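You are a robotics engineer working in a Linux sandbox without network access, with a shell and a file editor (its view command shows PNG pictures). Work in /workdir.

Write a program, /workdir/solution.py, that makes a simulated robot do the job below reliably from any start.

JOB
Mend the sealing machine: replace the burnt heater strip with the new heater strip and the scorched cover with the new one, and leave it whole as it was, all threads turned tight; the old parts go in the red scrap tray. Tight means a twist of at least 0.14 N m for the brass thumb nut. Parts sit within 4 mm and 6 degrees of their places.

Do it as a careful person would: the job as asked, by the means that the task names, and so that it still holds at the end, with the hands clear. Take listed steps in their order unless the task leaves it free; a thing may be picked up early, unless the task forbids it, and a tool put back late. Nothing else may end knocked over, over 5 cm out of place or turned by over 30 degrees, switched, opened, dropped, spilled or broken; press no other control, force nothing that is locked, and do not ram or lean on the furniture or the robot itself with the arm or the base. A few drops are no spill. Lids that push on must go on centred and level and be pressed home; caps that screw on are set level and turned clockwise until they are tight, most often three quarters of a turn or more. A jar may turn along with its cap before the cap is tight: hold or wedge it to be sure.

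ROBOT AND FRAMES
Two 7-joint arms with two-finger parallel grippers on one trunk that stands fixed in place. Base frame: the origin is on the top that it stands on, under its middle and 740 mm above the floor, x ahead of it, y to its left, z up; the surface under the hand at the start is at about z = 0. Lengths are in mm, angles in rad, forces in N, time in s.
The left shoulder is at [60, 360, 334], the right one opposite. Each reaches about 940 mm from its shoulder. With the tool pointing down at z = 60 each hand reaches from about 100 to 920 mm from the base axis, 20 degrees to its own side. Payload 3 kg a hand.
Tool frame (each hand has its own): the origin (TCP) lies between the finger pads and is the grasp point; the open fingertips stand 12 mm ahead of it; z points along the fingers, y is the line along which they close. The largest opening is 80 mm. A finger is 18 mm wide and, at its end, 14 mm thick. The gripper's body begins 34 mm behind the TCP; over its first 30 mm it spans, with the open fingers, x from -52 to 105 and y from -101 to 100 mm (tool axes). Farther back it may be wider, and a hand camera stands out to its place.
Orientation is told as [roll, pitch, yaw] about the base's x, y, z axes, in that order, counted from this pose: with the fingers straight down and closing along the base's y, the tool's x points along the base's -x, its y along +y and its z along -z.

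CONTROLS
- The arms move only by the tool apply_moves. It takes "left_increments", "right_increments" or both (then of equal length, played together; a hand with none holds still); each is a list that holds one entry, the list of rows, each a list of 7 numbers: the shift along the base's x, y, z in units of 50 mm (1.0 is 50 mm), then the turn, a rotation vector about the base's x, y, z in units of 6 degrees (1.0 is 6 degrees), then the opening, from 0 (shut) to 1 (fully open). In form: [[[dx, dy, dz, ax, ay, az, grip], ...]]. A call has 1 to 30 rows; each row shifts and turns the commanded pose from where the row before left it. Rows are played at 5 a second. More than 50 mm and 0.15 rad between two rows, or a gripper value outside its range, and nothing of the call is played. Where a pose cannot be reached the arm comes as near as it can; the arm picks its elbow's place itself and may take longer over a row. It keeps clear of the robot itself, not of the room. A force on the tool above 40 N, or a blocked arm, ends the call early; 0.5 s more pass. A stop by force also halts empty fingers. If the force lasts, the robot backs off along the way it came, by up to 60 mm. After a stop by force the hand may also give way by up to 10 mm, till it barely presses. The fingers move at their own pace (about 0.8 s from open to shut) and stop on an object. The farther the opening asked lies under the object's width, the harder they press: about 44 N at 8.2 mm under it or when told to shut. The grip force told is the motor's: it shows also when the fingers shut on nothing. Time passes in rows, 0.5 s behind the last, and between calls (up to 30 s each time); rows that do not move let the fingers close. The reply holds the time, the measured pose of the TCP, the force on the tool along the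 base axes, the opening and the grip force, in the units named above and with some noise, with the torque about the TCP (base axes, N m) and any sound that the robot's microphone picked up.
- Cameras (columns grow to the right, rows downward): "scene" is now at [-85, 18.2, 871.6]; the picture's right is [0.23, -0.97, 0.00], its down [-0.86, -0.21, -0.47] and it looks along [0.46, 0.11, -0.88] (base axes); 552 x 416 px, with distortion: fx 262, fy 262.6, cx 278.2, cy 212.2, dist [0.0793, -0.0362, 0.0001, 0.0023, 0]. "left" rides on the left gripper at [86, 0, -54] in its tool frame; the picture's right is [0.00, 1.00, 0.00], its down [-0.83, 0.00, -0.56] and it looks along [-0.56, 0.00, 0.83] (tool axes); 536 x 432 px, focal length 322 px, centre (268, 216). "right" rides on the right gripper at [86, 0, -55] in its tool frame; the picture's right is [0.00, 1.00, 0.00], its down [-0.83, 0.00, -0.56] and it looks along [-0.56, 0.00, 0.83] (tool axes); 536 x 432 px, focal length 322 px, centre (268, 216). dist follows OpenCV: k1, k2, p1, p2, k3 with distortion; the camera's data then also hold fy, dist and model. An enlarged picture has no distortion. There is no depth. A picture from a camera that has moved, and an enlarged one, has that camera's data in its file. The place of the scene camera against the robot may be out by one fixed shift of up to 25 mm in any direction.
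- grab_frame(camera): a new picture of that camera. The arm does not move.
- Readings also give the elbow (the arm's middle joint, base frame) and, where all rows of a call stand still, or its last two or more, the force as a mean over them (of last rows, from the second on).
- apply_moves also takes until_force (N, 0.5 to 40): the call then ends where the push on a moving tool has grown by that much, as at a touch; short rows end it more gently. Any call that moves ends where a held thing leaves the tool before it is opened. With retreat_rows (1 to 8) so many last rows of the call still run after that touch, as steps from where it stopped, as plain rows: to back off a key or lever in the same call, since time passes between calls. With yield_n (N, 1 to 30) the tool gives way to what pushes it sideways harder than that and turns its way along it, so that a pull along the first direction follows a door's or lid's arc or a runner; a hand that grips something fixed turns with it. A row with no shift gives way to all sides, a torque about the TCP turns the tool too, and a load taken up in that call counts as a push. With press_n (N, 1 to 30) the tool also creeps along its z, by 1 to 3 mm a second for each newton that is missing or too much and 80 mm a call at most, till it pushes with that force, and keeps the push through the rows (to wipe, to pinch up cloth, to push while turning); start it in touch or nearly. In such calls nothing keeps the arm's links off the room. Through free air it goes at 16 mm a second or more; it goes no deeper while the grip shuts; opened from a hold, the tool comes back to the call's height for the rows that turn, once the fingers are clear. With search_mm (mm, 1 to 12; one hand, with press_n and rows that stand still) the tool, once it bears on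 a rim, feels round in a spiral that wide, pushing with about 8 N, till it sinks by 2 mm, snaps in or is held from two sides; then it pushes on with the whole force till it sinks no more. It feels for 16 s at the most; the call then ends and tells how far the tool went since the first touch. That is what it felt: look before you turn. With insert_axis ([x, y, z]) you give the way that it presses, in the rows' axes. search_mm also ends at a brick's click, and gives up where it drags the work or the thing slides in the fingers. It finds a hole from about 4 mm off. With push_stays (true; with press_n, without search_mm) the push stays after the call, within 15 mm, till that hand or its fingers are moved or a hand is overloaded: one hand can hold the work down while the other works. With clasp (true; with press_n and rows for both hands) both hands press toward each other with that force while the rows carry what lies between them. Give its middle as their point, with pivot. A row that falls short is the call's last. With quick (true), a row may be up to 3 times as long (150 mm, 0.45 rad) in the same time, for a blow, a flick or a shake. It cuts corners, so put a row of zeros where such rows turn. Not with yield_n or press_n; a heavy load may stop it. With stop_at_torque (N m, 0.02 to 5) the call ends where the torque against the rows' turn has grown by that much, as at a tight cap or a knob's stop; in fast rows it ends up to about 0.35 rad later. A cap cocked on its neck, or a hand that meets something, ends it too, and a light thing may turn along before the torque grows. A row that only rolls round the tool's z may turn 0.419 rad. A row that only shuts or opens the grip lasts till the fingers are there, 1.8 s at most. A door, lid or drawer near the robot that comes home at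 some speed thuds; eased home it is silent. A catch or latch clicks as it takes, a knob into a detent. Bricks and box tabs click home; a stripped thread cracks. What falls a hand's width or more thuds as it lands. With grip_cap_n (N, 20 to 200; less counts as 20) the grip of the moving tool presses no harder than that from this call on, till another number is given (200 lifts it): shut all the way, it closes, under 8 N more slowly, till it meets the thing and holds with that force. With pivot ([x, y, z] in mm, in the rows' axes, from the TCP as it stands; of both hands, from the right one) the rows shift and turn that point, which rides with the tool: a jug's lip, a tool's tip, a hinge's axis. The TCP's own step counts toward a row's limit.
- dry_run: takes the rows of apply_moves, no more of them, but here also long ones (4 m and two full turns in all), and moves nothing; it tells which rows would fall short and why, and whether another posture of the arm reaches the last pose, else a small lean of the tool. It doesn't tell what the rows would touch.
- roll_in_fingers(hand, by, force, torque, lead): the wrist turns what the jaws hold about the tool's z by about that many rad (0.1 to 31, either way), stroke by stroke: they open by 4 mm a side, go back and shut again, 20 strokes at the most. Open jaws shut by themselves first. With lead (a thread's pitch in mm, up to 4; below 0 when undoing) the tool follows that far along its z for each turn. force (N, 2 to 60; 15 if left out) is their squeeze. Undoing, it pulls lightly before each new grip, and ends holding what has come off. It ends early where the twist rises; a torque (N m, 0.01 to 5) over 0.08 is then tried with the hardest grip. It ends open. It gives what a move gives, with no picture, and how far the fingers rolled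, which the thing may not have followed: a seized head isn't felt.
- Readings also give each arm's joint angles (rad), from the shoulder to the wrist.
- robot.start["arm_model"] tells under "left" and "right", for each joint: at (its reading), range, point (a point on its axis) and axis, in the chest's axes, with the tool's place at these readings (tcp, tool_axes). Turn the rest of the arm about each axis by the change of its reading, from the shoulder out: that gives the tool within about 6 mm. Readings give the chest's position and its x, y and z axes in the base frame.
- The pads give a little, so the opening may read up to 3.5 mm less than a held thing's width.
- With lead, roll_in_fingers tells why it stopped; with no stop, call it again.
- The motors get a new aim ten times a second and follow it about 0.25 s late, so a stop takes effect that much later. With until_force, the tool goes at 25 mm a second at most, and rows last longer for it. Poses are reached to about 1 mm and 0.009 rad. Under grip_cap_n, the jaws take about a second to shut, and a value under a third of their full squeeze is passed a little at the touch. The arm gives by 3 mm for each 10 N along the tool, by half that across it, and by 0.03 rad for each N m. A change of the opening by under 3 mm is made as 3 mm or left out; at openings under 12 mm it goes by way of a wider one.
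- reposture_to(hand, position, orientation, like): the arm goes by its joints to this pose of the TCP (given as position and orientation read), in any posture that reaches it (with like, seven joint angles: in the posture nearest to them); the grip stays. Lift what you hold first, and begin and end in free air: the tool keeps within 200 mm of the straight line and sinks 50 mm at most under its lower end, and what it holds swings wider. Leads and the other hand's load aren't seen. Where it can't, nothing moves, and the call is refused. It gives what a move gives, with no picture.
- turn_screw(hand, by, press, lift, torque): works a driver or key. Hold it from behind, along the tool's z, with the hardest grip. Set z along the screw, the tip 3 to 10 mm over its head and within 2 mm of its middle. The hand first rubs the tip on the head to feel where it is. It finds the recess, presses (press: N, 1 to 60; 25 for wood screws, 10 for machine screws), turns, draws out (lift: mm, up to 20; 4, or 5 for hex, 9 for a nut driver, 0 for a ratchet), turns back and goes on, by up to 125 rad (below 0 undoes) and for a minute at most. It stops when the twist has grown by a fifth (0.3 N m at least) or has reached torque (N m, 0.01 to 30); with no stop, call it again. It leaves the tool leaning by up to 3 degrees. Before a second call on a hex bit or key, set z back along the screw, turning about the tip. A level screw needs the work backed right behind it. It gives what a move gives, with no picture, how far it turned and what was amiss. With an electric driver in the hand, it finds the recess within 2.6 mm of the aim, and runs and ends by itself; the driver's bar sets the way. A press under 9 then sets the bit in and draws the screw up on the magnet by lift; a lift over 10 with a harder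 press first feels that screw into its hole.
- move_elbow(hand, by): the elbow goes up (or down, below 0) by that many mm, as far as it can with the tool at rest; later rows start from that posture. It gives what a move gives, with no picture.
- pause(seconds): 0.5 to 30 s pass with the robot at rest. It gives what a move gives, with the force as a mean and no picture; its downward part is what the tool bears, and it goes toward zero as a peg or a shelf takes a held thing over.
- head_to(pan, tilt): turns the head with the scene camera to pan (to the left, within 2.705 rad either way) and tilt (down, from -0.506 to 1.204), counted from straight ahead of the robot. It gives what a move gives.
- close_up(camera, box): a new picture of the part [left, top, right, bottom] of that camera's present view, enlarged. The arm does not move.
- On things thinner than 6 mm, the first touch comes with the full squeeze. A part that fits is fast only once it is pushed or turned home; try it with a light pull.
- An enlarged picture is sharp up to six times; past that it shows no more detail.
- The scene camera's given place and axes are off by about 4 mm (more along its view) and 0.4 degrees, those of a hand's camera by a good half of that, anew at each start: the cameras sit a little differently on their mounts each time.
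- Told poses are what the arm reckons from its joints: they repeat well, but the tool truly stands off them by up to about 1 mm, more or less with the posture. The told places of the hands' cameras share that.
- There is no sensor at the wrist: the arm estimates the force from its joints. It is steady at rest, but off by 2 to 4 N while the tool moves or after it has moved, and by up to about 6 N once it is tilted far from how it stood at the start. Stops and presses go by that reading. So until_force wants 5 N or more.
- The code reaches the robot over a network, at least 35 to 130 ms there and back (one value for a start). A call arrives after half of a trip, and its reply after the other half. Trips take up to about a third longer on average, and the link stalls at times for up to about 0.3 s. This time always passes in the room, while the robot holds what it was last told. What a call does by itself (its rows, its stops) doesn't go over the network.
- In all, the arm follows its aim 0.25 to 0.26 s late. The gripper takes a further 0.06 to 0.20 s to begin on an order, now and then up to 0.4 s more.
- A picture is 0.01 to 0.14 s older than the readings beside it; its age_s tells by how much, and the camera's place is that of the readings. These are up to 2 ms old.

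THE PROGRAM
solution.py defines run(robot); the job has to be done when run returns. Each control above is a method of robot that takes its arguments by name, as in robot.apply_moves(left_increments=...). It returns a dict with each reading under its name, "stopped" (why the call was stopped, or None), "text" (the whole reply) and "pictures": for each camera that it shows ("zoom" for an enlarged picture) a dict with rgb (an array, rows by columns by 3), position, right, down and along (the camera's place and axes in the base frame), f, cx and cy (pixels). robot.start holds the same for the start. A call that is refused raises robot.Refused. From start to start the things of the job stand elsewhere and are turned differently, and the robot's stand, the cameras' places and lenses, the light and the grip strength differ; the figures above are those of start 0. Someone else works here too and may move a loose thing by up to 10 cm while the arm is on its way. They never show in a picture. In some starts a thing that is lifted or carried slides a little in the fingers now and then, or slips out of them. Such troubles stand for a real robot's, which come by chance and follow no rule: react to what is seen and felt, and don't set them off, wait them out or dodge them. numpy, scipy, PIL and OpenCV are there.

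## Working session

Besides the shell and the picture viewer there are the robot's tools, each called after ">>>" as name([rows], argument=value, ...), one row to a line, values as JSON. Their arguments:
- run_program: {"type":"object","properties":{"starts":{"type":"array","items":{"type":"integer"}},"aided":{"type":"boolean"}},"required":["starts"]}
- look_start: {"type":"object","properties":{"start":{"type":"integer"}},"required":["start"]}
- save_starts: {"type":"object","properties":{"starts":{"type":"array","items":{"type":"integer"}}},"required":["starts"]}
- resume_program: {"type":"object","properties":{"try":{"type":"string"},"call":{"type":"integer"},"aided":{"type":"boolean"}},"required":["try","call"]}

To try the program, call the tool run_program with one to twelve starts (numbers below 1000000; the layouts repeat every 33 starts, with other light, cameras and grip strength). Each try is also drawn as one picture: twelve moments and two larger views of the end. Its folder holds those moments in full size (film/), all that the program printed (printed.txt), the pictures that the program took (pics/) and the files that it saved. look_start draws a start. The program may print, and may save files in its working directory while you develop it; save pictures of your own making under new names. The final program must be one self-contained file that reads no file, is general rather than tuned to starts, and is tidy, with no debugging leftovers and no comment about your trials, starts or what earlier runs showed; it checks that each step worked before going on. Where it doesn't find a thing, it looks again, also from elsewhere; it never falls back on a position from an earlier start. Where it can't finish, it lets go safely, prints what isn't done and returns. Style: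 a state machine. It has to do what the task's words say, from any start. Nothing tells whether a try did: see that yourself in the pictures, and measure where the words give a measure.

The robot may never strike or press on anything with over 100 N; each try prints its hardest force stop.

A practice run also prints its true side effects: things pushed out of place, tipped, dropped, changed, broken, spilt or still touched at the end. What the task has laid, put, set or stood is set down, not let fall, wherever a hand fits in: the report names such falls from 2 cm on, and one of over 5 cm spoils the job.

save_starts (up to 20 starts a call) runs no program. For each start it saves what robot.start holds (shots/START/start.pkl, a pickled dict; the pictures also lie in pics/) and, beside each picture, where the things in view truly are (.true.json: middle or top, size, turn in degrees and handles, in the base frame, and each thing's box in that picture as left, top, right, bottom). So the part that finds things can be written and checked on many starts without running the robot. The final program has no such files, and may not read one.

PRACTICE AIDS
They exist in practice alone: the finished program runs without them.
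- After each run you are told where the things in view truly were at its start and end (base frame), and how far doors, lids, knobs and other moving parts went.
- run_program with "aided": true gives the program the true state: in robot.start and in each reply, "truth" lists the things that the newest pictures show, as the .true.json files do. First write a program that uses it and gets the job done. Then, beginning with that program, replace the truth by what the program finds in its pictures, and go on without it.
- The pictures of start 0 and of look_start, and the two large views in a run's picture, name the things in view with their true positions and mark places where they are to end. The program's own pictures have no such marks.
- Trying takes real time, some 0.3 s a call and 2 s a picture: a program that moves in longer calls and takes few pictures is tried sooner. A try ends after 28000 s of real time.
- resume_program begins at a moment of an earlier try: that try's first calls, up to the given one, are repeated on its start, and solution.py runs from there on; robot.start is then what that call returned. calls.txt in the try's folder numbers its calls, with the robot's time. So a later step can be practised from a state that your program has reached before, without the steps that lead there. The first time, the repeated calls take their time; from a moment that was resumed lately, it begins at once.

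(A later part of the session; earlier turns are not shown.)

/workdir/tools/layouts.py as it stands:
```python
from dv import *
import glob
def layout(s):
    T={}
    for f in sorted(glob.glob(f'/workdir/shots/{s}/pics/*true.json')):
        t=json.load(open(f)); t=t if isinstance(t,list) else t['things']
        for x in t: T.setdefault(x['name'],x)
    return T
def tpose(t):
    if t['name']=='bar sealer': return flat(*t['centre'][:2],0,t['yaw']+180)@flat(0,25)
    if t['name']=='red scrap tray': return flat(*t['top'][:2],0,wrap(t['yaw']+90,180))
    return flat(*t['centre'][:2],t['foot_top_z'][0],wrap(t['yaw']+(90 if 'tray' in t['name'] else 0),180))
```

```bash
cd /workdir; grep -h "PRINT\|DROP\|SOUGHT\|< hover\|< lay_down" runs/035_start12/log.txt | cut -c1-170 | head -14; echo; grep -h "PRINT\|DROP\|SOUGHT\|< hover\|< lay_down" runs/035_start25/log.txt | cut -c1-170 | head -20; ls runs/035_start12/*.pkl | head -30; cat tools/t_drag.py; cat tools/t_plan.py
```

```text
  < hover clip frame  -> (-15.0 0.0 13.5 | 180.0 0.0 180.00) [0.1s]
  < lay_down  -> None [2.8s]
  < hover scorched cover  -> (-12.0 0.0 18.5 | 180.0 -22.0 180.00) [0.2s]
  < lay_down  -> None [0.3s]
  < lay_down  -> None [0.6s]
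  < hover burnt strip  -> (-27.0 0.0 7.5 | 180.0 -22.0 180.00) [0.2s]
DROP burnt strip (235.8 -65.8 98.6 | 0.0 0.1 36.57)
PRINT old_strip_out: the burnt strip has left the fingers.
SOUGHT burnt strip lie 3 (244.5 -91.5 9.5 | -4.4 -3.6 27.96) truth err [-1.5  3.5  3.5] -0.04 tilt 16
  < hover burnt strip  -> None [0.2s]
PRINT old_strip_out: no hand can get at the burnt strip.
  < hover burnt strip  -> None [0.1s]
PRINT old_strip_out: no hand can get at the burnt strip.
  < hover burnt strip  -> None [0.2s]

  < hover clip frame  -> (-15.0 0.0 13.5 | 180.0 0.0 180.00) [0.1s]
  < lay_down  -> None [0.8s]
  < hover scorched cover  -> (-12.0 0.0 18.5 | 180.0 -22.0 180.00) [0.2s]
  < lay_down  -> None [0.3s]
  < lay_down  -> None [0.4s]
  < hover burnt strip  -> (-27.0 0.0 7.5 | 180.0 -22.0 180.00) [0.2s]
DROP burnt strip (226.6 -44.1 109.6 | -0.0 -0.2 74.31)
PRINT old_strip_out: the burnt strip has left the fingers.
SOUGHT burnt strip lie 1 (182.9 -50.6 19.7 | 1.0 8.7 91.75) truth err [-1.1 -0.6 19.7] -0.25 tilt 91
  < hover burnt strip  -> (-12.0 0.0 14.0 | 180.0 0.0 180.00) [0.2s]
PRINT old_strip_out: there is no room for the burnt strip.
PRINT old_strip_out: there is no room for the burnt strip.
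PRINT old_strip_out: there is no room for the burnt strip.
PRINT old_strip_out: the right hand was stopped on its way.
PRINT old_strip_out: there is no room for the burnt strip.
PRINT old_strip_out: there is no room for the burnt strip.
PRINT old_strip_out: there is no room for the burnt strip.
PRINT old_strip_out: the right hand was stopped on its way.
PRINT old_strip_out: there is no room for the burnt strip.
PRINT Not done: old strip out, find spares, new strip on, left nut on, left nut tight, right nut on, right nut tight, new cover on, frame on, frame home, inspect, hands c
runs/035_start12/fits.pkl
runs/035_start12/state_find_leaflet_12.pkl
runs/035_start12/state_find_sealer_0.pkl
runs/035_start12/state_find_tray_16.pkl
runs/035_start12/state_frame_off_19.pkl
runs/035_start12/state_left_nut_off_119.pkl
runs/035_start12/state_old_cover_out_42.pkl
runs/035_start12/state_old_strip_out_178.pkl
runs/035_start12/state_old_strip_out_209.pkl
runs/035_start12/state_old_strip_out_215.pkl
runs/035_start12/state_old_strip_out_221.pkl
runs/035_start12/state_old_strip_out_227.pkl
runs/035_start12/state_old_strip_out_233.pkl
runs/035_start12/state_old_strip_out_239.pkl
runs/035_start12/state_old_strip_out_245.pkl
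runs/035_start12/state_old_strip_out_251.pkl
runs/035_start12/state_old_strip_out_257.pkl
runs/035_start12/state_regroup_203.pkl
runs/035_start12/state_regroup_209.pkl
runs/035_start12/state_regroup_215.pkl
runs/035_start12/state_regroup_221.pkl
runs/035_start12/state_regroup_227.pkl
runs/035_start12/state_regroup_233.pkl
runs/035_start12/state_regroup_239.pkl
runs/035_start12/state_regroup_245.pkl
runs/035_start12/state_regroup_251.pkl
runs/035_start12/state_regroup_257.pkl
runs/035_start12/state_retrieve_193.pkl
runs/035_start12/state_right_nut_off_69.pkl
runs/035_start12/views.pkl
# offline: random resting places round the sealer -> grasp / drag plans
from t_plan import *
def case(k):
    rng=np.random.default_rng(k); s=int(rng.integers(32)); j,T=job_at(s); part=[NEW_STRIP,FRAME,NEW_COVER,LEFT_NUT,OLD_STRIP][k%5]
    for p in (FRAME,OLD_COVER,OLD_STRIP,NEW_STRIP,NEW_COVER,*NUTS): p.assume(0); j.at.pop(p,None)
    j.at[SPARES_TRAY]=tpose(T['new heater strip'])@inv(SPARE_RESTS[NEW_STRIP]); j.at[RIGHT_NUT]=j.at[SEALER]@NUT_RESTS[0]
    j.left.aim,j.right.aim=ASIDE['left'],ASIDE['right']
    part.assume(int(rng.integers(2)) if part in NUTS else 0)
    while 1:
        loc=flat(rng.uniform(-260,260),rng.uniform(-85,140),0,rng.normal(0,25) if rng.random()<.7 else rng.uniform(-90,90)); P=j.at[SEALER]@loc
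        if gaps(skin([part.bulk],5)+(0,0,1),[P],j.room.things()[1:]+j.room.bounds())[0]>0 and gaps(skin([part.bulk],5),[P],[([SEALER.bulk],j.at[SEALER])])[0]<FAR+(rng.random()<.3): break
    j.at[part]=P; t=time.process_time(); o='%3d L%2d %-11s lie%d loc(%4.0f %4.0f %3.0f) base(%3.0f %4.0f)'%(k,s,part.name,part.lie,*loc[:2,3],heading(loc),*P[:2,3])
    for h in j.hands_for(part):
        for pose,g in itertools.islice(j.grasps(h,part,[]),14):
            a=approach(pose@g)
            if j.room.route(h,a[0],a[1:]): return o+' grasp '+h.side
    for h in j.hands_for(part)[::-1]:
        pr=list(itertools.islice(j.presses(h,part,0 if part in NUTS else 45),8))
        for n,(m,p) in enumerate(itertools.product(itertools.islice(j.drags(h,part),5*bool(pr)),pr)):
            if j.room.route(h,raised(p,45),m@p): return o+' DRAG %s #%d %s yaw %.0f lean %.0f [%.0fs]'%(h.side,n,((m[-1]@P)-P)[:2,3].round(),heading(m[-1]),tilt(pitched(180)@p),time.process_time()-t)
        o+=' (%s presses %d)'%(h.side,len(pr))
    return o+' NONE [%.0fs]'%(time.process_time()-t)
if __name__=='__main__':
    from multiprocessing import Pool
    R=list(Pool(2).imap(case,[int(a) for a in sys.argv[1:]] or range(120)))
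    print(sum('grasp' in r for r in R),'grasp',sum('DRAG' in r for r in R),'drag'); print('\n'.join(r for r in R if "NONE" in r))
# offline: planning over all layouts with a robot that always reaches
import os; os.environ['PARTS']='abcdefgh'
from layouts import *
import time,sys
class Fake:
    Refused=ValueError
    def __init__(s): s.start={f'{h}_{k}':v for h in('left','right') for k,v in dict(position=[400,400 if h=='left' else -200,350],orientation=[0,0,0],width=80).items()}
    def dry_run(s,**k): return {'text':'ok'}
def job_at(s):
    T=layout(s); j=Job(Fake()); j.at[SEALER]=tpose(T['bar sealer']); j.at[TRAY]=tpose(T['red scrap tray'])
    for p in AS_FOUND: j.at[p]=j.room.seat(p)
    t=T['sealer leaflet']; j.room.leaflet=[LEAFLET_ROOM],flat(*t['centre'][:2],0,t['yaw']+180)
    for h in (j.left,j.right): h.mount=rigid(np.array([[0,1,0],[-.83,0,-.56],[-.56,0,.83]]).T,(86,0,-54))
    return j,T
def one(s):
    j,T=job_at(s); out=[]; cpu=[0]
    def way(h,goal,then=()):
        t=time.process_time(); w=j.room.route(h,goal,then); cpu.append(time.process_time()-t)
        if w: h.aim=goal
        return w
    def take(h,part,b=0):
        t=time.process_time(); G=list(itertools.islice(j.grasps(h,part,[j.seat_for(h,part)] if b else []),14)); cpu.append(time.process_time()-t)
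        for k,(pose,_,g) in enumerate(G):
            if way(h,raised(pose@g,HIGH_HOVER),[backed(pose@g,LOW_HOVER),pose@g]): break
        else: out.append('NOGRASP '+part.name); raise StopIteration
        d=(np.round(-g[0,3]-part.hold.along),np.round(g[2,3]-part.hold.height,1),np.round(np.degrees(np.arctan2(-g[0,2],-g[2,2]))-part.hold.lean),k)
        if any(d): out.append('%s%s'%(part.name,tuple(map(int,d))))
        j.at.pop(part); h.load,h.held=part,inv(g); h.aim=raised(pose@g,34); h.readings[h.side+'_width']=part.hold.width
    def done(h,place,w):
        g=gaps(moved(h.held,skin([h.load.bulk])),w,[(SHOULDERS,np.eye(4))]).min(); g<5 and out.append('brush%d'%g)
        z=max(p[2,3] for p in w); z>150 and out.append('%s:z%d'%(h.load.kind,z)); j.at[h.load]=place; h.load=None; h.aim=raised(h.aim,50)
    def put(h,places):
        for k,place in enumerate(places):
            j.hand=h; goal=j.landing(place,np.eye(4))@inv(h.held); w=way(h,raised(goal,30+h.load.length/14),[goal])
            if w:
                if k: out.append('place#%d'%k)
                return done(h,place,w)
        out.append('NOPLACE '+h.load.name); raise StopIteration
    def fit_on(h,part,above):
        turn=flat(yaw=180 if h is j.left else 0); goal=j.room.seat(part)@turn@inv(h.held)
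        w=way(h,flat(*j.at[SEALER][:2,1]*25)@raised(goal,above+22),[goal])
        if not w: out.append('NOFIT %s slack %d'%(part.name,elbow_slack(h,goal))); raise StopIteration
        done(h,j.room.seat(part),w)
    def stud(nut):
        seat=j.room.seat(nut); middle=j.left.bearing(seat)+180 if nut is LEFT_NUT else heading(seat)-20
        low,high=(tool_at(*seat[:2,3],seat[2,3]+a,middle) for a in(14,46)); w=way(j.right,high,[low])
        if not w: out.append('NOSTUD '+nut.name); raise StopIteration
        return w,low
    R,Lh=j.right,j.left
    def look(h,place,away):
        for k,p in enumerate(lookouts(h,place,away)):
            if way(h,p):
                if k: out.append('look#%d'%k)
                return
        out.append('NOLOOK')
    try:
        R.aim=OVERLOOK['right']; look(R,flat(*j.at[SEALER][:2,3]+(30,-290)),400)
        take(R,FRAME,1); put(R,j.room.rests(FRAME)); take(R,OLD_COVER); put(R,j.tray_places(OLD_COVER)); look(R,j.at[TRAY]@flat(-25),310)
        for k,nut in enumerate(NUTS):
            w,low=stud(nut); j.at.pop(nut); R.load,R.held=nut,inv(tool_at(0,0,14)); R.aim=raised(low,33); R.readings['right_width']=20; put(R,j.room.rests(nut))
        take(R,OLD_STRIP); put(R,j.tray_places(OLD_STRIP))
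        if not way(R,ASIDE['right']): out.append('NOASIDE')
        Lh.aim=ASIDE['left']
        if not way(Lh,OVERLOOK['left']): out.append('NOOVERLOOK')
        j.at[NEW_COVER]=tpose(T['new cover']); j.at[NEW_STRIP]=tpose(T['new heater strip']) if 'new heater strip' in T else j.at[NEW_COVER]@flat(0,-62,12)
        j.at[SPARES_TRAY]=j.at[NEW_STRIP]@inv(SPARE_RESTS[NEW_STRIP]); take(Lh,NEW_STRIP,1); fit_on(Lh,NEW_STRIP,23)
        if not way(Lh,ASIDE['left']): out.append('NOASIDE')
        for nut in NUTS[::-1]:
            take(R,nut); w,low=stud(nut); done(R,j.room.seat(nut),w)
        take(Lh,NEW_COVER,1); fit_on(Lh,NEW_COVER,19); take(R,FRAME,1); fit_on(R,FRAME,20)
        rails=j.room.seat(FRAME)@tool_at(0,0,20)
        if not way(R,raised(rails,25),[raised(rails,2)]): out.append('NOPRESS')
        look(R,j.at[SEALER]@flat(0,30,DECK),260)
    except StopIteration: pass
    return '%2d %s'%(s,' '.join(out))
if __name__=='__main__':
    from multiprocessing import Pool
    for r in Pool(os.cpu_count()).imap(one,[int(a) for a in sys.argv[1:]] or range(33)): print(r,flush=True)
```

View /workdir/runs/035_start12/v033.png

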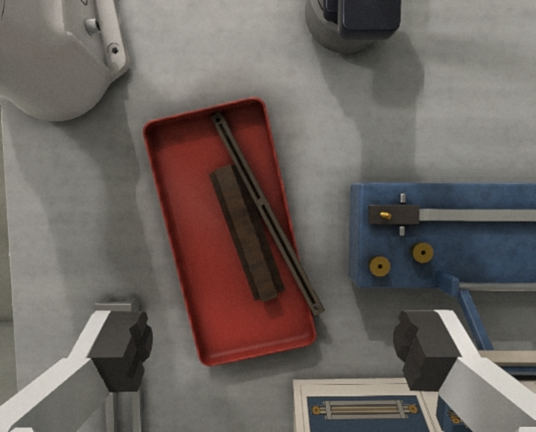

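```bash
cd /workdir; cat tools/t_seek.py tools/drops.py tools/t_unseen.py
```

```text
from drops import *
import time
def looker(r,S,n):
    w=Looker.__new__(Looker); w.room=Room(); w.at=w.room.at
    for p in ALL.values(): p.assume(0)
    w.at.update({ALL[k]:q for k,q in S['at'].items()}); w.room.leaflet=[Solid(c) for c in S['leaflet'][0]],S['leaflet'][1]
    for k in S.get('lying',[]): ALL[k].assume(1)
    for k,l in S.get('lies',{}).items(): ALL[k].assume(l if 'nut' in k or r.name>'034' else round(l/3))
    T=[t for v in r.V.values() for t in v['truth'] if t['name']=='spares tray']
    if T and SPARES_TRAY not in w.at and ('new cover' in S['at'] or 'new strip' in S['at']): w.at[SPARES_TRAY]=tpose(T[0])
    return w
_tl=Looker.try_lie; TRIED=[]; _j=Looker.judged
def tl(self,*a):
    r=_tl(self,*a); TRIED.append((r,LAST[0])); return r
LAST=[0]
def jj(self,*a):
    r=_j(self,*a); LAST[0]=r.support; return r
Looker.try_lie=tl; Looker.judged=jj
def one(k):
    r,S,ns=CASES[k]; w=looker(r,S,ns[0]); part=ALL[S['loss'][1]]; near=S['loss'][2]; t=true_of(r,S,ns); views=[]; G=[]; t0=time.process_time(); seen=None
    for n in ns[:int(os.environ.get('NV',5))]:
        v=r.view(n); v.screens+=w.room.bounds(); views.append(v); c=v.camera; place=level(flat(*(c[:3,3]+c[:3,2]*(220+.6*part.length)))@rigid(near[:3,:3]),30)
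        G+=w.guesses(views,part,place)
        if len(views)>2:
            TRIED.clear(); seen=w.recognise(views,part,G); G=[seen.middle]
            if seen.sure: break
    if seen is None: return '%d few views'%k
    part.assume(seen.lie); P=rested(part,seen.pose); up=P@part.frame; c=moved(up,corners_of(part.shapes[0].solids).min(0)/2+corners_of(part.shapes[0].solids).max(0)/2)
    pickle.dump((seen.lie,P,len(views)),open('/tmp/seek%d.pkl'%k,'wb'))
    sup=[b for a,b in TRIED if a is seen][0]; o=max([x for x in TRIED if np.linalg.norm((x[0].middle-seen.middle)[:3,3])>6 or x[0].lie!=seen.lie and min((x[0].lie-seen.lie)%4,(seen.lie-x[0].lie)%4)>0]+[(seen._replace(merit=0),0)],key=lambda x:x[0].merit)
    return 's%.2f (2nd m%.2f s%.2f l%d d%.0f) '%(sup,o[0].merit,o[1],o[0].lie,np.linalg.norm((o[0].middle-seen.middle)[:3,3]))+'%2d %s %-14s v%d sure=%d m%.2f lie%2d tilt %3.0f z%5.1f | %s %.0fs'%(k,r.name[:3]+r.name[9:],part.name,len(views),seen.sure,seen.merit,seen.lie,tilt(up),P[2,3],
        'err %s tilt %s z%s'%((c-t['centre']).round(1),t['tilt'],t['foot_top_z'][0]) if t else 'no truth',time.process_time()-t0)
CASES=[c for pat in os.environ.get('RUNS','029_start24 030* 031* 033*').split() for c in seeks(pat)]
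if __name__=='__main__':
    from multiprocessing import Pool
    for o in Pool(2).imap(one,[int(a) for a in sys.argv[1:]] or range(len(CASES))): print(o,flush=True)
from off import *
import re
TN={'burnt strip':'burnt heater strip','new strip':'new heater strip','left nut':'brass thumb nut','right nut':'brass thumb nut'}
def seeks(pat):
    """every retrieve state: run, state dict, picture numbers"""
    for d in sorted(glob.glob('/workdir/runs/'+pat)):
        r=Run(d.split('/')[-1]); r.name=d.split('/')[-1]; seen=set()
        calls=[l.split() for l in open(d+'/calls.txt') if l[0].isdigit()]; pic=[int(c[0]) for c in calls if c[3].startswith(('grab_frame','close_up'))]
        st=sorted(glob.glob(d+'/state_*.pkl'),key=lambda f:int(f.split('_')[-1][:-4])); cs=[int(f.split('_')[-1][:-4]) for f in st]+[10**6]
        cal=[int(re.search(r'call (\d+)',l)[1]) for l in open(d+'/log.txt') if l.startswith('== STATE')]
        for f in st:
            if 'retrieve' not in f: continue
            S=pickle.load(open(f,'rb')); c=S['call']; e=min(x for x in cs if x>c)
            skip=sum(1 for h in S['hands'].values() if h['mount'] is not None)
            ns=[k+1-skip for k,p in enumerate(pic) if c<p<=e]; ns=[n for n in ns if n in r.V]
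            key=(S['loss'][1],tuple(S['loss'][2][:3,3].round()))
            if ns and key not in seen: seen.add(key); yield r,S,ns
def true_of(r,S,ns):
    name=TN.get(S['loss'][1],S['loss'][1]); T=[t for n in ns for t in r.V[n]['truth'] if t['name']==name]
    if 'nut' in name:
        tw=[p for k,p in S['at'].items() if 'nut' in k and k!=S['loss'][1]]; T=[t for t in T if all(np.linalg.norm(np.array(t['centre'])-p[:3,3])>12 for p in tw)]
    return T[-1] if T else None
# crops round the true place of the sought part, in all the views of a seek
from drops import *
ims=[]
for pat,c in zip(sys.argv[1::2],sys.argv[2::2]):
    r,S,ns=list(seeks(pat))[-1]; c=np.array(eval(c),float); print(r.name,ns,S['loss'][2][:3,3])
    for n in (ns+[ns[-1]]*11)[:11]:
        v=r.view(n); u,w=v.pixels(c); im=np.pad(v.rgb[:,:,::-1].astype(np.uint8),((400,400),(400,400),(0,0))); u,w=int(np.clip(u,-300,800))+400,int(np.clip(w,-300,700))+400
        ims.append(cv2.resize(im[w-45:w+45,u-45:u+45],None,fx=2,fy=2,interpolation=cv2.INTER_CUBIC))
    ims.append(ims[-1]*0)
cv2.imwrite('/tmp/u.png',np.vstack([np.hstack(ims[i:i+6]) for i in range(0,len(ims),6)]))
```

```bash
cd /workdir; grep -n -B8 "PRINT old_strip_out: the right hand was stopped" runs/035_start25/log.txt | grep -v "    fit" | cut -c1-330 | head -24; cat runs/035_start25/printed.txt | tail -5; grep -h "REFUSED" runs/035*/log.txt | cut -c1-250 | sort | uniq -c
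```

```text
746-  < route right   -> None [0.0s]
747-  < route right   -> None [0.0s]
748-  < route right   -> None [0.0s]
749-  < route right   -> z216 (276.1 -180.3 93.5 | 180.0 1.9 -4.06) [0.2s]
750-  #238 494.2 R apply n30 [286.9, -145.2, 145.8] [175.9  -1.8  -0.1] F [1.6, 1.2, -0.7] Tz 0.0 w 4.1 q [ 1.  -0.3 -2.2]   
751-  #239 497.6 R apply n14 [276.7, -180.2, 93.7] [175.9  -1.8  -0.1] F [4.1, 3.6, 0.1] Tz -0.1 w 4.1 q [ 1.6 -1.1 -1.9]   
753-  #241 498.5 R apply n4 [276.7, -180.2, 75.3] [175.9  -1.8  -0.1] F [2.1, 2.0, -0.1] Tz 0.16 w 4.1 q [ 1.8 -1.4 -2. ]   {'right hand out of reach, ': "row 1 (row 1: the arm would meet the robot's body; short by 9.0 mm and 0.0 rad)"}
754:PRINT old_strip_out: the right hand was stopped on its way.
--
1130-  < route right   -> None [0.0s]
1131-  < route right   -> None [0.0s]
1132-  < route right   -> None [0.0s]
1133-  < route right   -> z216 (277.5 -180.3 92.7 | 180.0 1.4 -4.07) [0.2s]
1134-  #280 552.8 R apply n30 [285.9, -144.5, 144.7] [176.3  -1.4   0.3] F [2.0, 1.6, 0.0] Tz -0.19 w 4.1 q [ 1.  -0.3 -2.2]   
1135-  #281 556.1 R apply n14 [277.1, -179.0, 91.7] [176.3  -1.4   0.3] F [2.5, 1.6, 0.1] Tz 0.15 w 4.1 q [ 1.6 -1.1 -1.9]   
1137-  #283 557.1 R apply n4 [276.9, -179.0, 74.7] [176.2  -1.2   0.2] F [1.2, 0.7, 0.8] Tz -0.04 w 4.1 q [ 1.8 -1.4 -2. ]   {'right hand out of reach, ': "row 1 (row 1: the arm would meet the robot's body; short by 10.0 mm and 0.0 rad)"}
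1138:PRINT old_strip_out: the right hand was stopped on its way.
old_strip_out: there is no room for the burnt strip.
old_strip_out: the right hand was stopped on its way.
old_strip_out: there is no room for the burnt strip.
Not done: old strip out, find spares, new strip on, left nut on, left nut tight, right nut on, right nut tight, new cover on, frame on, frame home, inspect, hands clear
t 614.6
      4   REFUSED reposture_to it found no way there; nothing moved
```

```bash
cd /workdir; for f in $(grep -l REFUSED runs/03[345]*/log.txt); do echo $f; grep -B4 -A6 -m1 "REFUSED" $f | grep -v "    fit" | cut -c1-220; done
```

```text
runs/035_start10/log.txt
  #643 1202.7 L apply n6 [520.3, 440.0, 419.7] [-0.2  0.   0.2] F [-1.4, 0.7, 0.1] Tz 0.21 w 79.9 q [ 0.9 -0.9  0.2]   
  #644 1203.5 L repos n0 [520.3, 440.0, 419.7] [-0.2  0.   0.2] F [-1.5, 0.7, 0.0] Tz 0.21 w 79.9 q [ 0.9 -0.9  0.2]   
  < route right   -> z350 (400.0 -250.0 350.0 | 180.0 0.0 180.00) [0.1s]
  #646 1209.3 R apply n26 [401.0, -250.1, 350.7] [-0.5  0.1  0.5] F [-1.5, 1.3, -0.8] Tz -0.06 w 19.5 q [-1.8  2.3  0.9]   
  REFUSED reposture_to it found no way there; nothing moved
PRINT regroup: it found no way there; nothing moved.
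== STATE regroup call 647 t 1209.3
  < route left   -> z420 (520.0 440.0 420.0 | 180.0 0.0 180.00) [0.1s]
  #649 1211.2 L apply n6 [519.2, 439.7, 419.7] [ 0.3 -0.2 -0.3] F [-1.0, 0.1, -0.2] Tz -0.12 w 79.9 q [ 0.9 -0.9  0.2]   
  #650 1212.0 L repos n0 [519.7, 440.3, 420.1] [-0.1 -0.1  0. ] F [-0.5, 0.5, -0.4] Tz -0.12 w 79.9 q [ 0.9 -0.9  0.2]   
  < route right   -> z350 (400.0 -250.0 350.0 | 180.0 0.0 180.00) [0.1s]
```

```bash
cd /workdir; grep -h "STATE\|PRINT\|DROP\|SOUGHT\|< hover" runs/035_start15/log.txt | cut -c1-150 | head -28; cat runs/035_start15/calls.txt | sed -n 1,6p
```

```text
== STATE find_sealer call 0 t 0
== STATE find_leaflet call 12 t 18.3
== STATE find_tray call 16 t 23.1
== STATE frame_off call 19 t 28.5
  < hover clip frame  -> (-15.0 0.0 13.5 | 180.0 0.0 180.00) [0.2s]
DROP clip frame (327.5 -131.2 63.4 | -0.0 0.2 37.93)
PRINT frame_off: the clip frame has left the fingers.
== STATE retrieve call 35 t 55.7
SOUGHT clip frame lie 0 (320.0 -125.1 19.2 | 6.6 -4.9 36.42) truth err [ 1.   1.9 13.2] 0.42 tilt 7
== STATE regroup call 45 t 74.5
== STATE frame_off call 51 t 99.0
  < hover clip frame  -> (-15.0 0.0 13.5 | 180.0 0.0 180.00) [0.1s]
== STATE old_cover_out call 74 t 135.9
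  < hover scorched cover  -> (-12.0 0.0 18.5 | 180.0 -22.0 180.00) [0.1s]
DROP scorched cover (224.0 62.6 103.5 | -0.0 -0.0 55.64)
PRINT old_cover_out: the scorched cover has left the fingers.
== STATE retrieve call 90 t 162.1
SOUGHT scorched cover lie 2 (153.9 105.1 0.0 | 0.0 0.0 78.03) truth err [0.9 1.1 0. ] 0.03 tilt 180
== STATE regroup call 100 t 180.2
== STATE old_cover_out call 106 t 209.3
  < hover scorched cover  -> None [0.1s]
PRINT old_cover_out: the scorched cover has been dragged out.
== STATE retrieve call 118 t 232.5
SOUGHT scorched cover lie 2 (152.9 121.7 0.0 | 0.0 0.0 77.63) truth err [0.9 1.7 0. ] -0.37 tilt 180
== STATE regroup call 131 t 275.2
== STATE old_cover_out call 137 t 298.8
  < hover scorched cover  -> (80.0 0.0 20.0 | 180.0 2.0 180.00) [0.3s]
== STATE right_nut_off call 168 t 358.4
1 1.0 s apply_moves
2 2.0 s apply_moves
3 2.1 s dry_run
4 5.1 s apply_moves
5 8.0 s reposture_to
6 8.2 s dry_run
```

>>> resume_program(try="035_start15", call=137, aided=true)

```text
start 15: the program ran to its end; ended at 376 s after 34 calls; force stops 0; side effects: old cover is still touched; picture: runs/036_start15/film.png
truly, at the start (base frame, mm): bar sealer middle [280.0, 153.0, 44.0], turned -92.0 degrees; new heater strip middle [314.0, 451.0, 21.0], turned -4.0 degrees; new cover middle [319.0, 513.0, 15.0], turned -4.0 degrees; clip frame middle [255.0, 154.0, 66.0], turned -92.0 degrees; brass thumb nut middle [258.0, 282.0, 74.0], turned -92.0 degrees; brass thumb nut middle [251.0, 26.0, 74.0], turned -92.0 degrees; burnt heater strip middle [255.0, 154.0, 65.0], turned -92.0 degrees; scorched cover middle [255.0, 154.0, 61.0], turned -92.0 degrees; red scrap tray top [254.0, -141.0, 6.0], turned -94.0 degrees; sealer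 leaflet middle [543.0, 157.0, 133.0], turned -87.0 degrees; bar sealer arm middle [377.0, 150.0, 122.0], turned to 135.0 degrees (shut 0.0, open 135.0); spares tray middle [317.0, 487.0, 9.0], turned -94.0 degrees
truly, at the end (base frame, mm): bar sealer middle [280.0, 153.0, 44.0], turned -92.0 degrees; new heater strip middle [314.0, 451.0, 21.0], turned -4.0 degrees; new cover middle [319.0, 513.0, 15.0], turned -4.0 degrees; clip frame middle [459.0, -316.0, 12.0], turned -180.0 degrees; brass thumb nut middle [258.0, 282.0, 74.0], turned -92.0 degrees; brass thumb nut middle [251.0, 26.0, 74.0], turned -92.0 degrees; burnt heater strip middle [255.0, 154.0, 65.0], turned -92.0 degrees; scorched cover middle [338.0, -13.0, 397.0], turned 0.0 degrees; red scrap tray top [254.0, -141.0, 6.0], turned -94.0 degrees; bar sealer arm middle [377.0, 150.0, 122.0], turned to 135.0 degrees (shut 0.0, open 135.0); red scrap tray middle [254.0, -141.0, 12.0], turned -94.0 degrees; sealer leaflet middle [543.0, 157.0, 133.0], turned -87.0 degrees
truly, parts that move: bar sealer arm turns from 0 (shut) to 135 (open) degrees: 135 at the start, 135 to 135 on the way, 135 at the end
_over()
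    ~~~~~~~~~~~~~~^^
  File "solution.py", line 1928, in f
    try: r = g(self, *a, **k)
             ~^^^^^^^^^^^^^^^
  File "solution.py", line 1428, in turn_over
    self.look()
    ~~~~~~~~~^^
  File "solution.py", line 1016, in look
    view = hand.view(box)
  File "solution.py", line 1913, in _v
    v = _view(self, box); _G['pic'] += 1; v.n = _G['pic']
  File "solution.py", line 770, in view
    return View(picture, self.pose @ self.mount, [(fingers(self.read("width")), self.pose)], self.white)
                         ~~~~~~~~~~^~~~~~~~~~~~
ValueError: matmul: Input operand 1 does not have enough dimensions (has 0, gufunc core with signature (n?,k),(k,m?)->(n?,m?) requires 1)

t 376.1
```

```bash
cd /workdir; grep -v "^    fit" runs/036_start15/log.txt | tail -42 | head -24 | cut -c1-210
```

```text
  #147 320.0 R apply n19 [135.6, 42.4, 20.9] [-102.    -2.    -0.2] F [0.2, 0.3, 1.8] Tz -0.01 w 53.9 q [ 1.4 -0.  -3.2] {'until_force': 8.0}  
  < spot scorched cover -> 0.31 [0.5s]
  < close_in scorched cover  -> True [1.2s]
  #149 322.3 R apply n2 [135.6, 42.4, 21.0] [-102.    -2.1   -0.2] F [0.2, 0.3, 1.9] Tz -0.01 w 40.7 q [ 1.4 -0.  -3.2]   
  < close_on scorched cover -> True [0.0s]
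  #150 326.7 R apply n19 [135.7, 42.1, 44.5] [-102.    -2.1   -0.2] F [0.6, 0.5, 0.5] Tz -0.18 w 40.7 q [ 1.4 -0.  -3.2] {'until_force': 12.0}  
  #151 327.6 R apply n2 [135.8, 42.1, 53.8] [-102.    -2.1   -0.2] F [0.0, 0.6, 0.7] Tz -0.08 w 40.7 q [ 1.4 -0.  -3.1]   
  < route right   -> z400 (419.1 -21.2 400.1 | 90.0 0.2 177.92) [0.2s]
  #154 335.0 R apply n30 [298.3, 4.9, 253.9] [-143.1   -1.8   14.4] F [1.1, 0.3, 1.0] Tz -0.09 w 40.7 q [ 1.1 -0.1 -2.6]   
  #155 341.6 R apply n30 [373.4, -13.2, 344.1] [79.5 -0.6 61.6] F [1.2, 0.1, -1.3] Tz -0.13 w 40.7 q [ 0.8 -0.3 -1. ]   
  #156 346.4 R apply n21 [418.1, -24.9, 397.7] [-2.   0.1 89.5] F [2.1, 1.3, -1.9] Tz 0.04 w 40.7 q [ 0.8 -0.4 -0.8]   
  < route left   -> z420 (520.0 440.0 420.0 | 180.0 0.0 180.00) [0.1s]
  #158 348.4 L apply n6 [519.7, 439.6, 419.8] [ 0.2 -0.1  0.1] F [0.2, 0.5, 0.2] Tz -0.07 w 80.1 q [ 0.9 -0.9  0.2]   
  #159 351.0 L repos n0 [520.2, 440.1, 419.9] [-0.1 -0.2  0.1] F [-0.8, -1.2, 1.4] Tz 0.03 w 80.1 q [-0.2  0.1 -0.2]   
  < route left   -> z419 (361.2 57.4 397.2 | -89.5 0.1 150.10) [0.1s]
  #162 357.4 L apply n23 [361.7, 56.4, 396.6] [-30.   -0.  -90.4] F [1.1, -0.7, 0.8] Tz 0.25 w 38.1 q [ 0.3  0.  -0.8]   
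  #163 364.0 L apply n30 [328.6, -1.3, 396.8] [-30.   -0.  -90.4] F [1.5, -0.3, 1.5] Tz 0.15 w 38.1 q [ 0.3  0.1 -0.8] {'until_force': 8.0}  
  #164 365.6 L apply n4 [327.6, -3.8, 396.7] [-30.   -0.  -90.4] F [1.1, 0.6, 1.4] Tz 0.12 w 38.1 q [ 0.3  0.1 -0.8] {'until_force': 8.0}  
  #165 366.7 L apply n2 [327.7, -3.7, 396.9] [-30.    0.2 -90.7] F [0.7, 0.3, 2.4] Tz 0.17 w 20.5 q [ 0.3  0.1 -0.8]   
  #166 368.3 R apply n2 [418.1, -24.9, 397.5] [-2.  -0.1 89.4] F [1.8, 1.2, -1.9] Tz 0.02 w 79.6 q [ 0.8 -0.4 -0.8]   
  #167 370.5 R apply n8 [415.8, -94.0, 398.2] [-2.  -0.1 89.4] F [2.4, 1.7, -2.7] Tz 0.02 w 79.6 q [ 0.7 -0.4 -0.8]   
  < route right   -> z400 (400.0 -250.0 350.0 | 180.0 0.0 180.00) [0.1s]
  #169 375.1 R apply n19 [399.3, -252.4, 348.5] [-0.3 -0.2 -0.3] F [0.5, 1.0, 1.4] Tz -0.03 w 79.6 q [0.1 0.2 0.2]   
  #170 376.1 R repos n0 [399.8, -250.3, 349.7] [-0.2 -0.2 -0.3] F [0.7, 0.3, 1.1] Tz -0.07 w 79.6 q [0.3 0.  0.3]   
```

View /workdir/runs/036_start15/film.png

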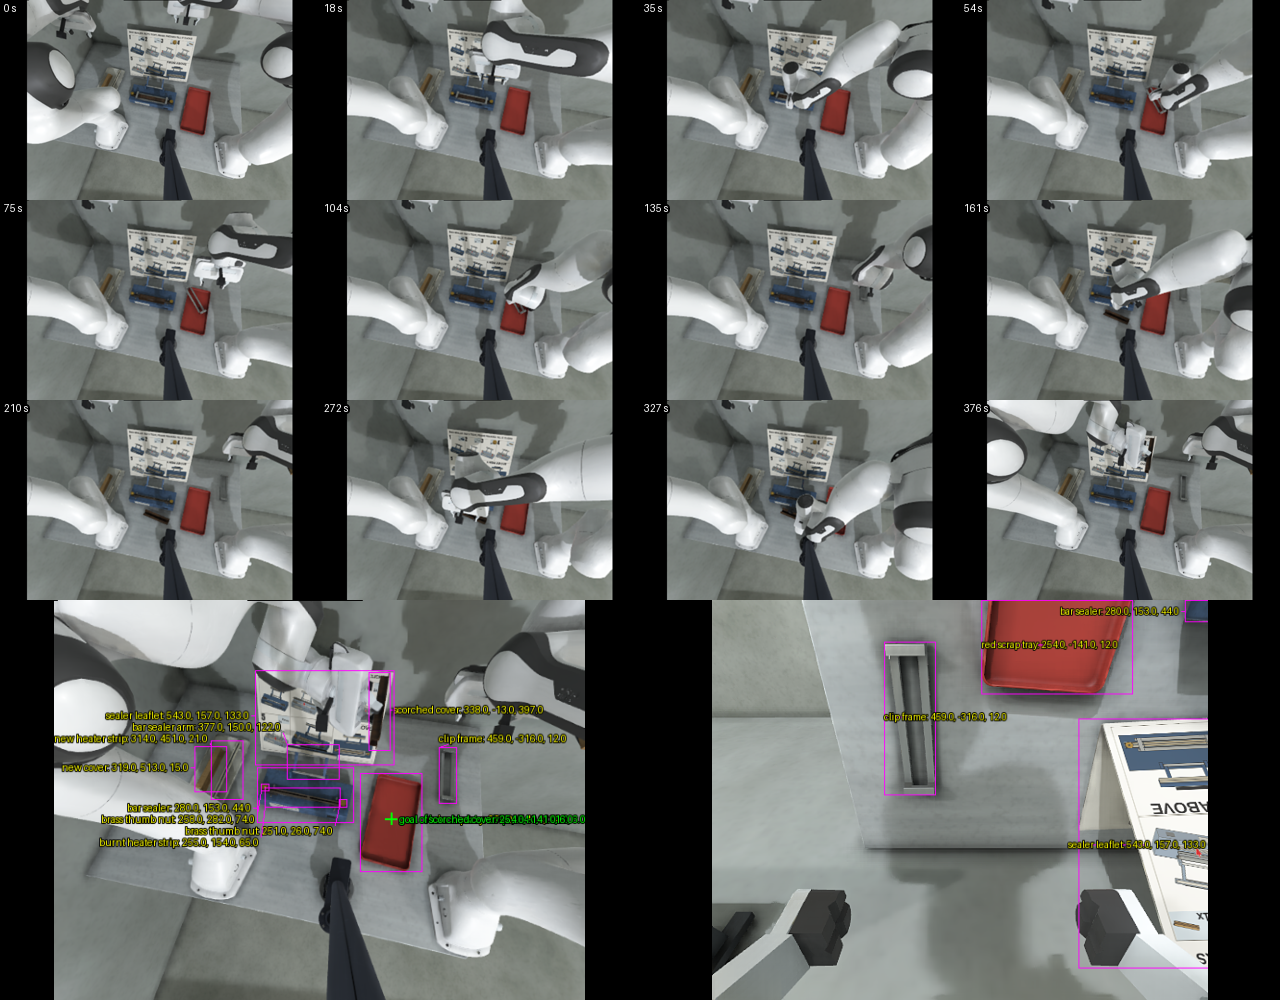

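>>> resume_program(try="035_start15", call=137, aided=true)

```text
start 15: the program ran to its end; ended at 419 s after 62 calls; force stops 0; side effects: none; picture: runs/037_start15/film.png
truly, at the start (base frame, mm): bar sealer middle [280.0, 153.0, 44.0], turned -92.0 degrees; new heater strip middle [314.0, 451.0, 21.0], turned -4.0 degrees; new cover middle [319.0, 513.0, 15.0], turned -4.0 degrees; clip frame middle [255.0, 154.0, 66.0], turned -92.0 degrees; brass thumb nut middle [258.0, 282.0, 74.0], turned -92.0 degrees; brass thumb nut middle [251.0, 26.0, 74.0], turned -92.0 degrees; burnt heater strip middle [255.0, 154.0, 65.0], turned -92.0 degrees; scorched cover middle [255.0, 154.0, 61.0], turned -92.0 degrees; red scrap tray top [254.0, -141.0, 6.0], turned -94.0 degrees; sealer leaflet middle [543.0, 157.0, 133.0], turned -87.0 degrees; bar sealer arm middle [377.0, 150.0, 122.0], turned to 135.0 degrees (shut 0.0, open 135.0); spares tray middle [317.0, 487.0, 9.0], turned -94.0 degrees
truly, at the end (base frame, mm): bar sealer middle [280.0, 153.0, 44.0], turned -92.0 degrees; new heater strip middle [314.0, 451.0, 21.0], turned -4.0 degrees; new cover middle [319.0, 513.0, 15.0], turned -4.0 degrees; clip frame middle [459.0, -316.0, 12.0], turned -180.0 degrees; brass thumb nut middle [258.0, 282.0, 74.0], turned -92.0 degrees; brass thumb nut middle [251.0, 26.0, 74.0], turned -92.0 degrees; burnt heater strip middle [255.0, 154.0, 65.0], turned -92.0 degrees; scorched cover middle [254.0, 154.0, 61.0], turned -92.0 degrees; red scrap tray top [254.0, -141.0, 6.0], turned -94.0 degrees; bar sealer arm middle [377.0, 150.0, 122.0], turned to 135.0 degrees (shut 0.0, open 135.0); sealer leaflet middle [543.0, 157.0,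 133.0], turned -87.0 degrees; red scrap tray middle [254.0, -141.0, 12.0], turned -94.0 degrees; spares tray middle [317.0, 487.0, 9.0], turned -94.0 degrees
truly, parts that move: bar sealer arm turns from 0 (shut) to 135 (open) degrees: 135 at the start, 135 to 135 on the way, 135 at the end
The sealer is mended.
t 418.6
```

>>> resume_program(try="035_start15", call=137, aided=true)

```text
start 15: the program ran to its end; ended at 573 s after 116 calls; force stops 0; side effects: old cover was dropped, not set down; picture: runs/038_start15/film.png
truly, at the start (base frame, mm): bar sealer middle [280.0, 153.0, 44.0], turned -92.0 degrees; new heater strip middle [314.0, 451.0, 21.0], turned -4.0 degrees; new cover middle [319.0, 513.0, 15.0], turned -4.0 degrees; clip frame middle [255.0, 154.0, 66.0], turned -92.0 degrees; brass thumb nut middle [258.0, 282.0, 74.0], turned -92.0 degrees; brass thumb nut middle [251.0, 26.0, 74.0], turned -92.0 degrees; burnt heater strip middle [255.0, 154.0, 65.0], turned -92.0 degrees; scorched cover middle [255.0, 154.0, 61.0], turned -92.0 degrees; red scrap tray top [254.0, -141.0, 6.0], turned -94.0 degrees; sealer leaflet middle [543.0, 157.0, 133.0], turned -87.0 degrees; bar sealer arm middle [377.0, 150.0, 122.0], turned to 135.0 degrees (shut 0.0, open 135.0); spares tray middle [317.0, 487.0, 9.0], turned -94.0 degrees
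truly, at the end (base frame, mm): bar sealer middle [280.0, 153.0, 44.0], turned -92.0 degrees; new heater strip middle [314.0, 451.0, 21.0], turned -4.0 degrees; new cover middle [319.0, 513.0, 15.0], turned -4.0 degrees; clip frame middle [459.0, -316.0, 12.0], turned -180.0 degrees; brass thumb nut middle [258.0, 282.0, 74.0], turned -92.0 degrees; brass thumb nut middle [251.0, 26.0, 74.0], turned -92.0 degrees; burnt heater strip middle [255.0, 154.0, 65.0], turned -92.0 degrees; scorched cover middle [152.0, 120.0, 9.0], turned -102.0 degrees; red scrap tray top [254.0, -141.0, 6.0], turned -94.0 degrees; red scrap tray middle [254.0, -141.0, 12.0], turned -94.0 degrees; bar sealer arm middle [377.0, 150.0, 122.0], turned to 135.0 degrees (shut 0.0, open 135.0); sealer leaflet middle [543.0, 157.0, 133.0], turned -87.0 degrees
truly, parts that move: bar sealer arm turns from 0 (shut) to 135 (open) degrees: 135 at the start, 135 to 135 on the way, 135 at the end
old_cover_out: the scorched cover is not seen where it was left.
old_cover_out: the scorched cover is not seen where it was left.
old_cover_out: the scorched cover is not seen where it was left.
old_cover_out: the scorched cover is not seen where it was left.
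Not done: old cover out, right nut off, left nut off, old strip out, find spares, new strip on, left nut on, left nut tight, right nut on, right nut tight, new cover on, frame on, frame home, inspect, hands clear
t 573.0
```

```bash
cd /workdir; grep -A22 "== TEST" runs/038_start15/log.txt | head -44 | cut -c1-200
```

```text
== TEST right 2
  < route right   -> z350 (400.0 -250.0 350.0 | 180.0 0.0 180.00) [0.1s]
  #139 300.8 R apply n6 [399.9, -249.9, 350.4] [ 0.2 -0.2 -0.2] F [-0.6, 0.1, 1.6] Tz -0.01 w 80.1 q [0.3 0.  0.3]   
  #140 301.6 R repos n0 [399.9, -249.9, 350.4] [ 0.2 -0.2 -0.2] F [-0.5, 0.0, 1.5] Tz -0.01 w 80.1 q [0.3 0.  0.3]   
  < route left   -> z420 (520.0 440.0 420.0 | 180.0 0.0 180.00) [0.1s]
  #142 303.6 L apply n6 [519.7, 439.6, 419.8] [ 0.2 -0.1  0.1] F [0.0, 0.4, 0.5] Tz -0.13 w 80.1 q [ 0.9 -0.9  0.2]   
  #143 306.3 L repos n0 [519.9, 439.6, 420.3] [-0.1  0.   0. ] F [-0.2, -0.8, -0.1] Tz 0.01 w 80.1 q [-0.2  0.1 -0.2]   
  < route left   -> z420 (330.0 460.0 320.0 | 180.0 -30.0 180.00) [0.1s]
  #145 309.6 L apply n13 [330.0, 460.5, 320.2] [ 0.1 30.   0.3] F [-0.4, 1.2, -0.3] Tz 0.06 w 80.1 q [-0.3  0.  -0.2]   
    fit - pic [-1] d (-1.4 -1.0 -0.3 | 0.2 0.0 -0.12) s0.96 n79 sp [0.1  0.12 0.07] 
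  < route left   -> z320 (135.8 43.6 105.0 | 180.0 2.0 77.63) [0.1s]
  #148 317.1 L apply n30 [149.2, 62.7, 115.3] [-92.    1.2   0.2] F [1.0, 0.4, 0.2] Tz -0.05 w 53.9 q [ 0.7  0.7 -0.6]   
  #149 318.7 L apply n5 [135.1, 43.8, 103.8] [-102.3   -1.8    0. ] F [-0.5, 0.1, 0.5] Tz -0.02 w 53.9 q [ 0.7  0.7 -0.7]   
  #150 319.8 L move_ n0 [135.2, 43.8, 103.8] [-102.2   -1.8    0. ] F [-0.5, 0.1, 0.4] Tz -0.01 w 53.9 q [ 0.7  0.7 -0.7] {'by': 120}  {'left hand out of reach, a': 'row 1'}
  < hover scorched cover  -> (80.0 0.0 20.0 | 180.0 2.0 180.00) [0.3s]
    fit scorched cover pic [1] d (0.8 0.2 -0.9 | -0.0 0.0 -0.16) s0.78 n65 sp [0.34 0.09 0.35] truth err [ 0.9  0.9 -0.9] -0.52 tilt 180
    fit scorched cover pic [1] d (-2.6 -4.8 -0.9 | 0.0 0.0 1.64) s0.58 n45 sp [0.39 0.11 0.48] truth err [13.2 -1.8 -0.9] -0.54 tilt 180
    fit scorched cover pic [1] d (-0.3 -4.1 -0.8 | 0.0 0.0 1.64) s0.37 n29 sp [0.96 0.08 0.48] truth err [  7.8 -25.7  -0.8] -0.54 tilt 180
    fit scorched cover pic [1] d (0.6 -4.7 -0.8 | 0.0 0.0 1.63) s0.37 n28 sp [1.36 0.08 0.47] truth err [  8.9 -21.2  -0.8] -0.55 tilt 180
    fit scorched cover pic [1] d (2.6 -3.8 -0.8 | 0.0 -0.0 1.62) s0.32 n26 sp [1.61 0.08 0.48] truth err [  5.6 -35.8  -0.8] -0.56 tilt 180
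    fit scorched cover pic [1] d (-1.8 -3.8 -0.8 | 0.0 0.0 1.65) s0.42 n26 sp [0.93 0.08 0.48] truth err [  4.9 -38.8  -0.8] -0.53 tilt 180
    fit scorched cover pic [1] d (0.2 -3.3 -0.8 | 0.0 -0.0 1.65) s0.35 n25 sp [1.11 0.09 0.49] truth err [  1.2 -55.3  -0.8] -0.53 tilt 180
  < spot scorched cover -> 1.1 [0.3s]
--
== TEST left 2
  < route left   -> z420 (134.8 42.5 105.0 | 180.0 2.0 77.50) [0.1s]
  #175 383.9 L apply n29 [133.6, 42.4, 106.1] [-102.8   -2.1    0.2] F [0.4, 0.1, 0.0] Tz -0.14 w 53.9 q [ 0.8  0.6 -0.7]   
  #176 384.8 L move_ n0 [133.7, 42.5, 106.1] [-102.8   -2.1    0.2] F [0.4, 0.1, 0.1] Tz -0.13 w 53.9 q [ 0.8  0.6 -0.7] {'by': 120}  {'left hand out of reach, a': 'row 1'}
  < hover scorched cover  -> (80.0 0.0 20.0 | 180.0 2.0 180.00) [0.3s]
    fit scorched cover pic [7] d (-0.6 0.7 -0.7 | -0.0 0.0 -0.02) s0.81 n64 sp [0.32 0.1  0.36] truth err [ 0.9  1.1 -0.7] -0.53 tilt 180
    fit scorched cover pic [7] d (-2.3 -3.8 -0.8 | 0.0 0.0 -0.03) s0.67 n46 sp [0.39 0.12 0.48] truth err [13.2 -1.7 -0.8] -0.53 tilt 180
    fit scorched cover pic [7] d (1.7 -4.5 -0.7 | 0.0 0.0 1.73) s0.36 n28 sp [0.9  0.08 0.48] truth err [  8.  -25.1  -0.7] -0.59 tilt 180
    fit scorched cover pic [7] d (1.1 -3.8 -0.7 | 0.0 -0.0 1.77) s0.40 n26 sp [1.   0.08 0.49] truth err [  5.2 -37.3  -0.7] -0.56 tilt 180
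    fit scorched cover pic [7] d (-1.3 -4.0 -0.8 | 0.0 0.0 1.75) s0.38 n29 sp [1.54 0.08 0.49] truth err [  7.4 -27.7  -0.8] -0.57 tilt 180
    fit scorched cover pic [7] d (-2.7 -3.7 -0.7 | 0.0 0.0 1.76) s0.36 n26 sp [1.26 0.08 0.48] truth err [  4.4 -40.8  -0.7] -0.56 tilt 180
    fit scorched cover pic [7] d (2.1 -3.7 -0.7 | 0.0 -0.0 1.77) s0.45 n25 sp [0.85 0.09 0.49] truth err [  1.4 -54.5  -0.7] -0.55 tilt 180
  < spot scorched cover -> 0.95 [0.3s]
  #178 386.5 L apply n3 [136.4, 44.0, 51.2] [-102.8   -2.    -0.2] F [0.5, 0.1, 0.9] Tz 0.08 w 53.9 q [ 0.9  0.3 -0.1]   
    fit scorched cover pic [8] d (0.6 -0.2 -0.7 | 0.0 0.0 -0.01) s0.82 n64 sp [0.25 0.05 0.16] truth err [ 0.6  0.6 -0.7] -0.54 tilt 180
    fit scorched cover pic [8] d (-1.5 -4.8 -0.3 | 0.0 0.0 1.79) s0.55 n42 sp [0.3  0.06 0.22] truth err [12.9 -1.7 -0.3] -0.56 tilt 180
    fit scorched cover pic [8] d (-0.7 -3.0 -0.4 | -0.0 0.0 1.81) s0.35 n26 sp [0.77 0.05 0.23] truth err [  9.  -19.1  -0.4] -0.54 tilt 180
    fit scorched cover pic [8] d (1.8 -3.1 -0.3 | 0.0 0.0 1.80) s0.38 n25 sp [0.78 0.04 0.22] truth err [  6.5 -30.5  -0.3] -0.55 tilt 180
    fit scorched cover pic [8] d (0.2 -2.6 -0.4 | 0.0 -0.0 1.82) s0.35 n24 sp [0.8  0.05 0.22] truth err [  2.  -50.7  -0.4] -0.53 tilt 180
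    fit scorched cover pic [8] d (-0.7 -2.8 -0.3 | 0.0 0.0 1.81) s0.42 n24 sp [0.69 0.04 0.22] truth err [  3.8 -42.6  -0.3] -0.54 tilt 180
```

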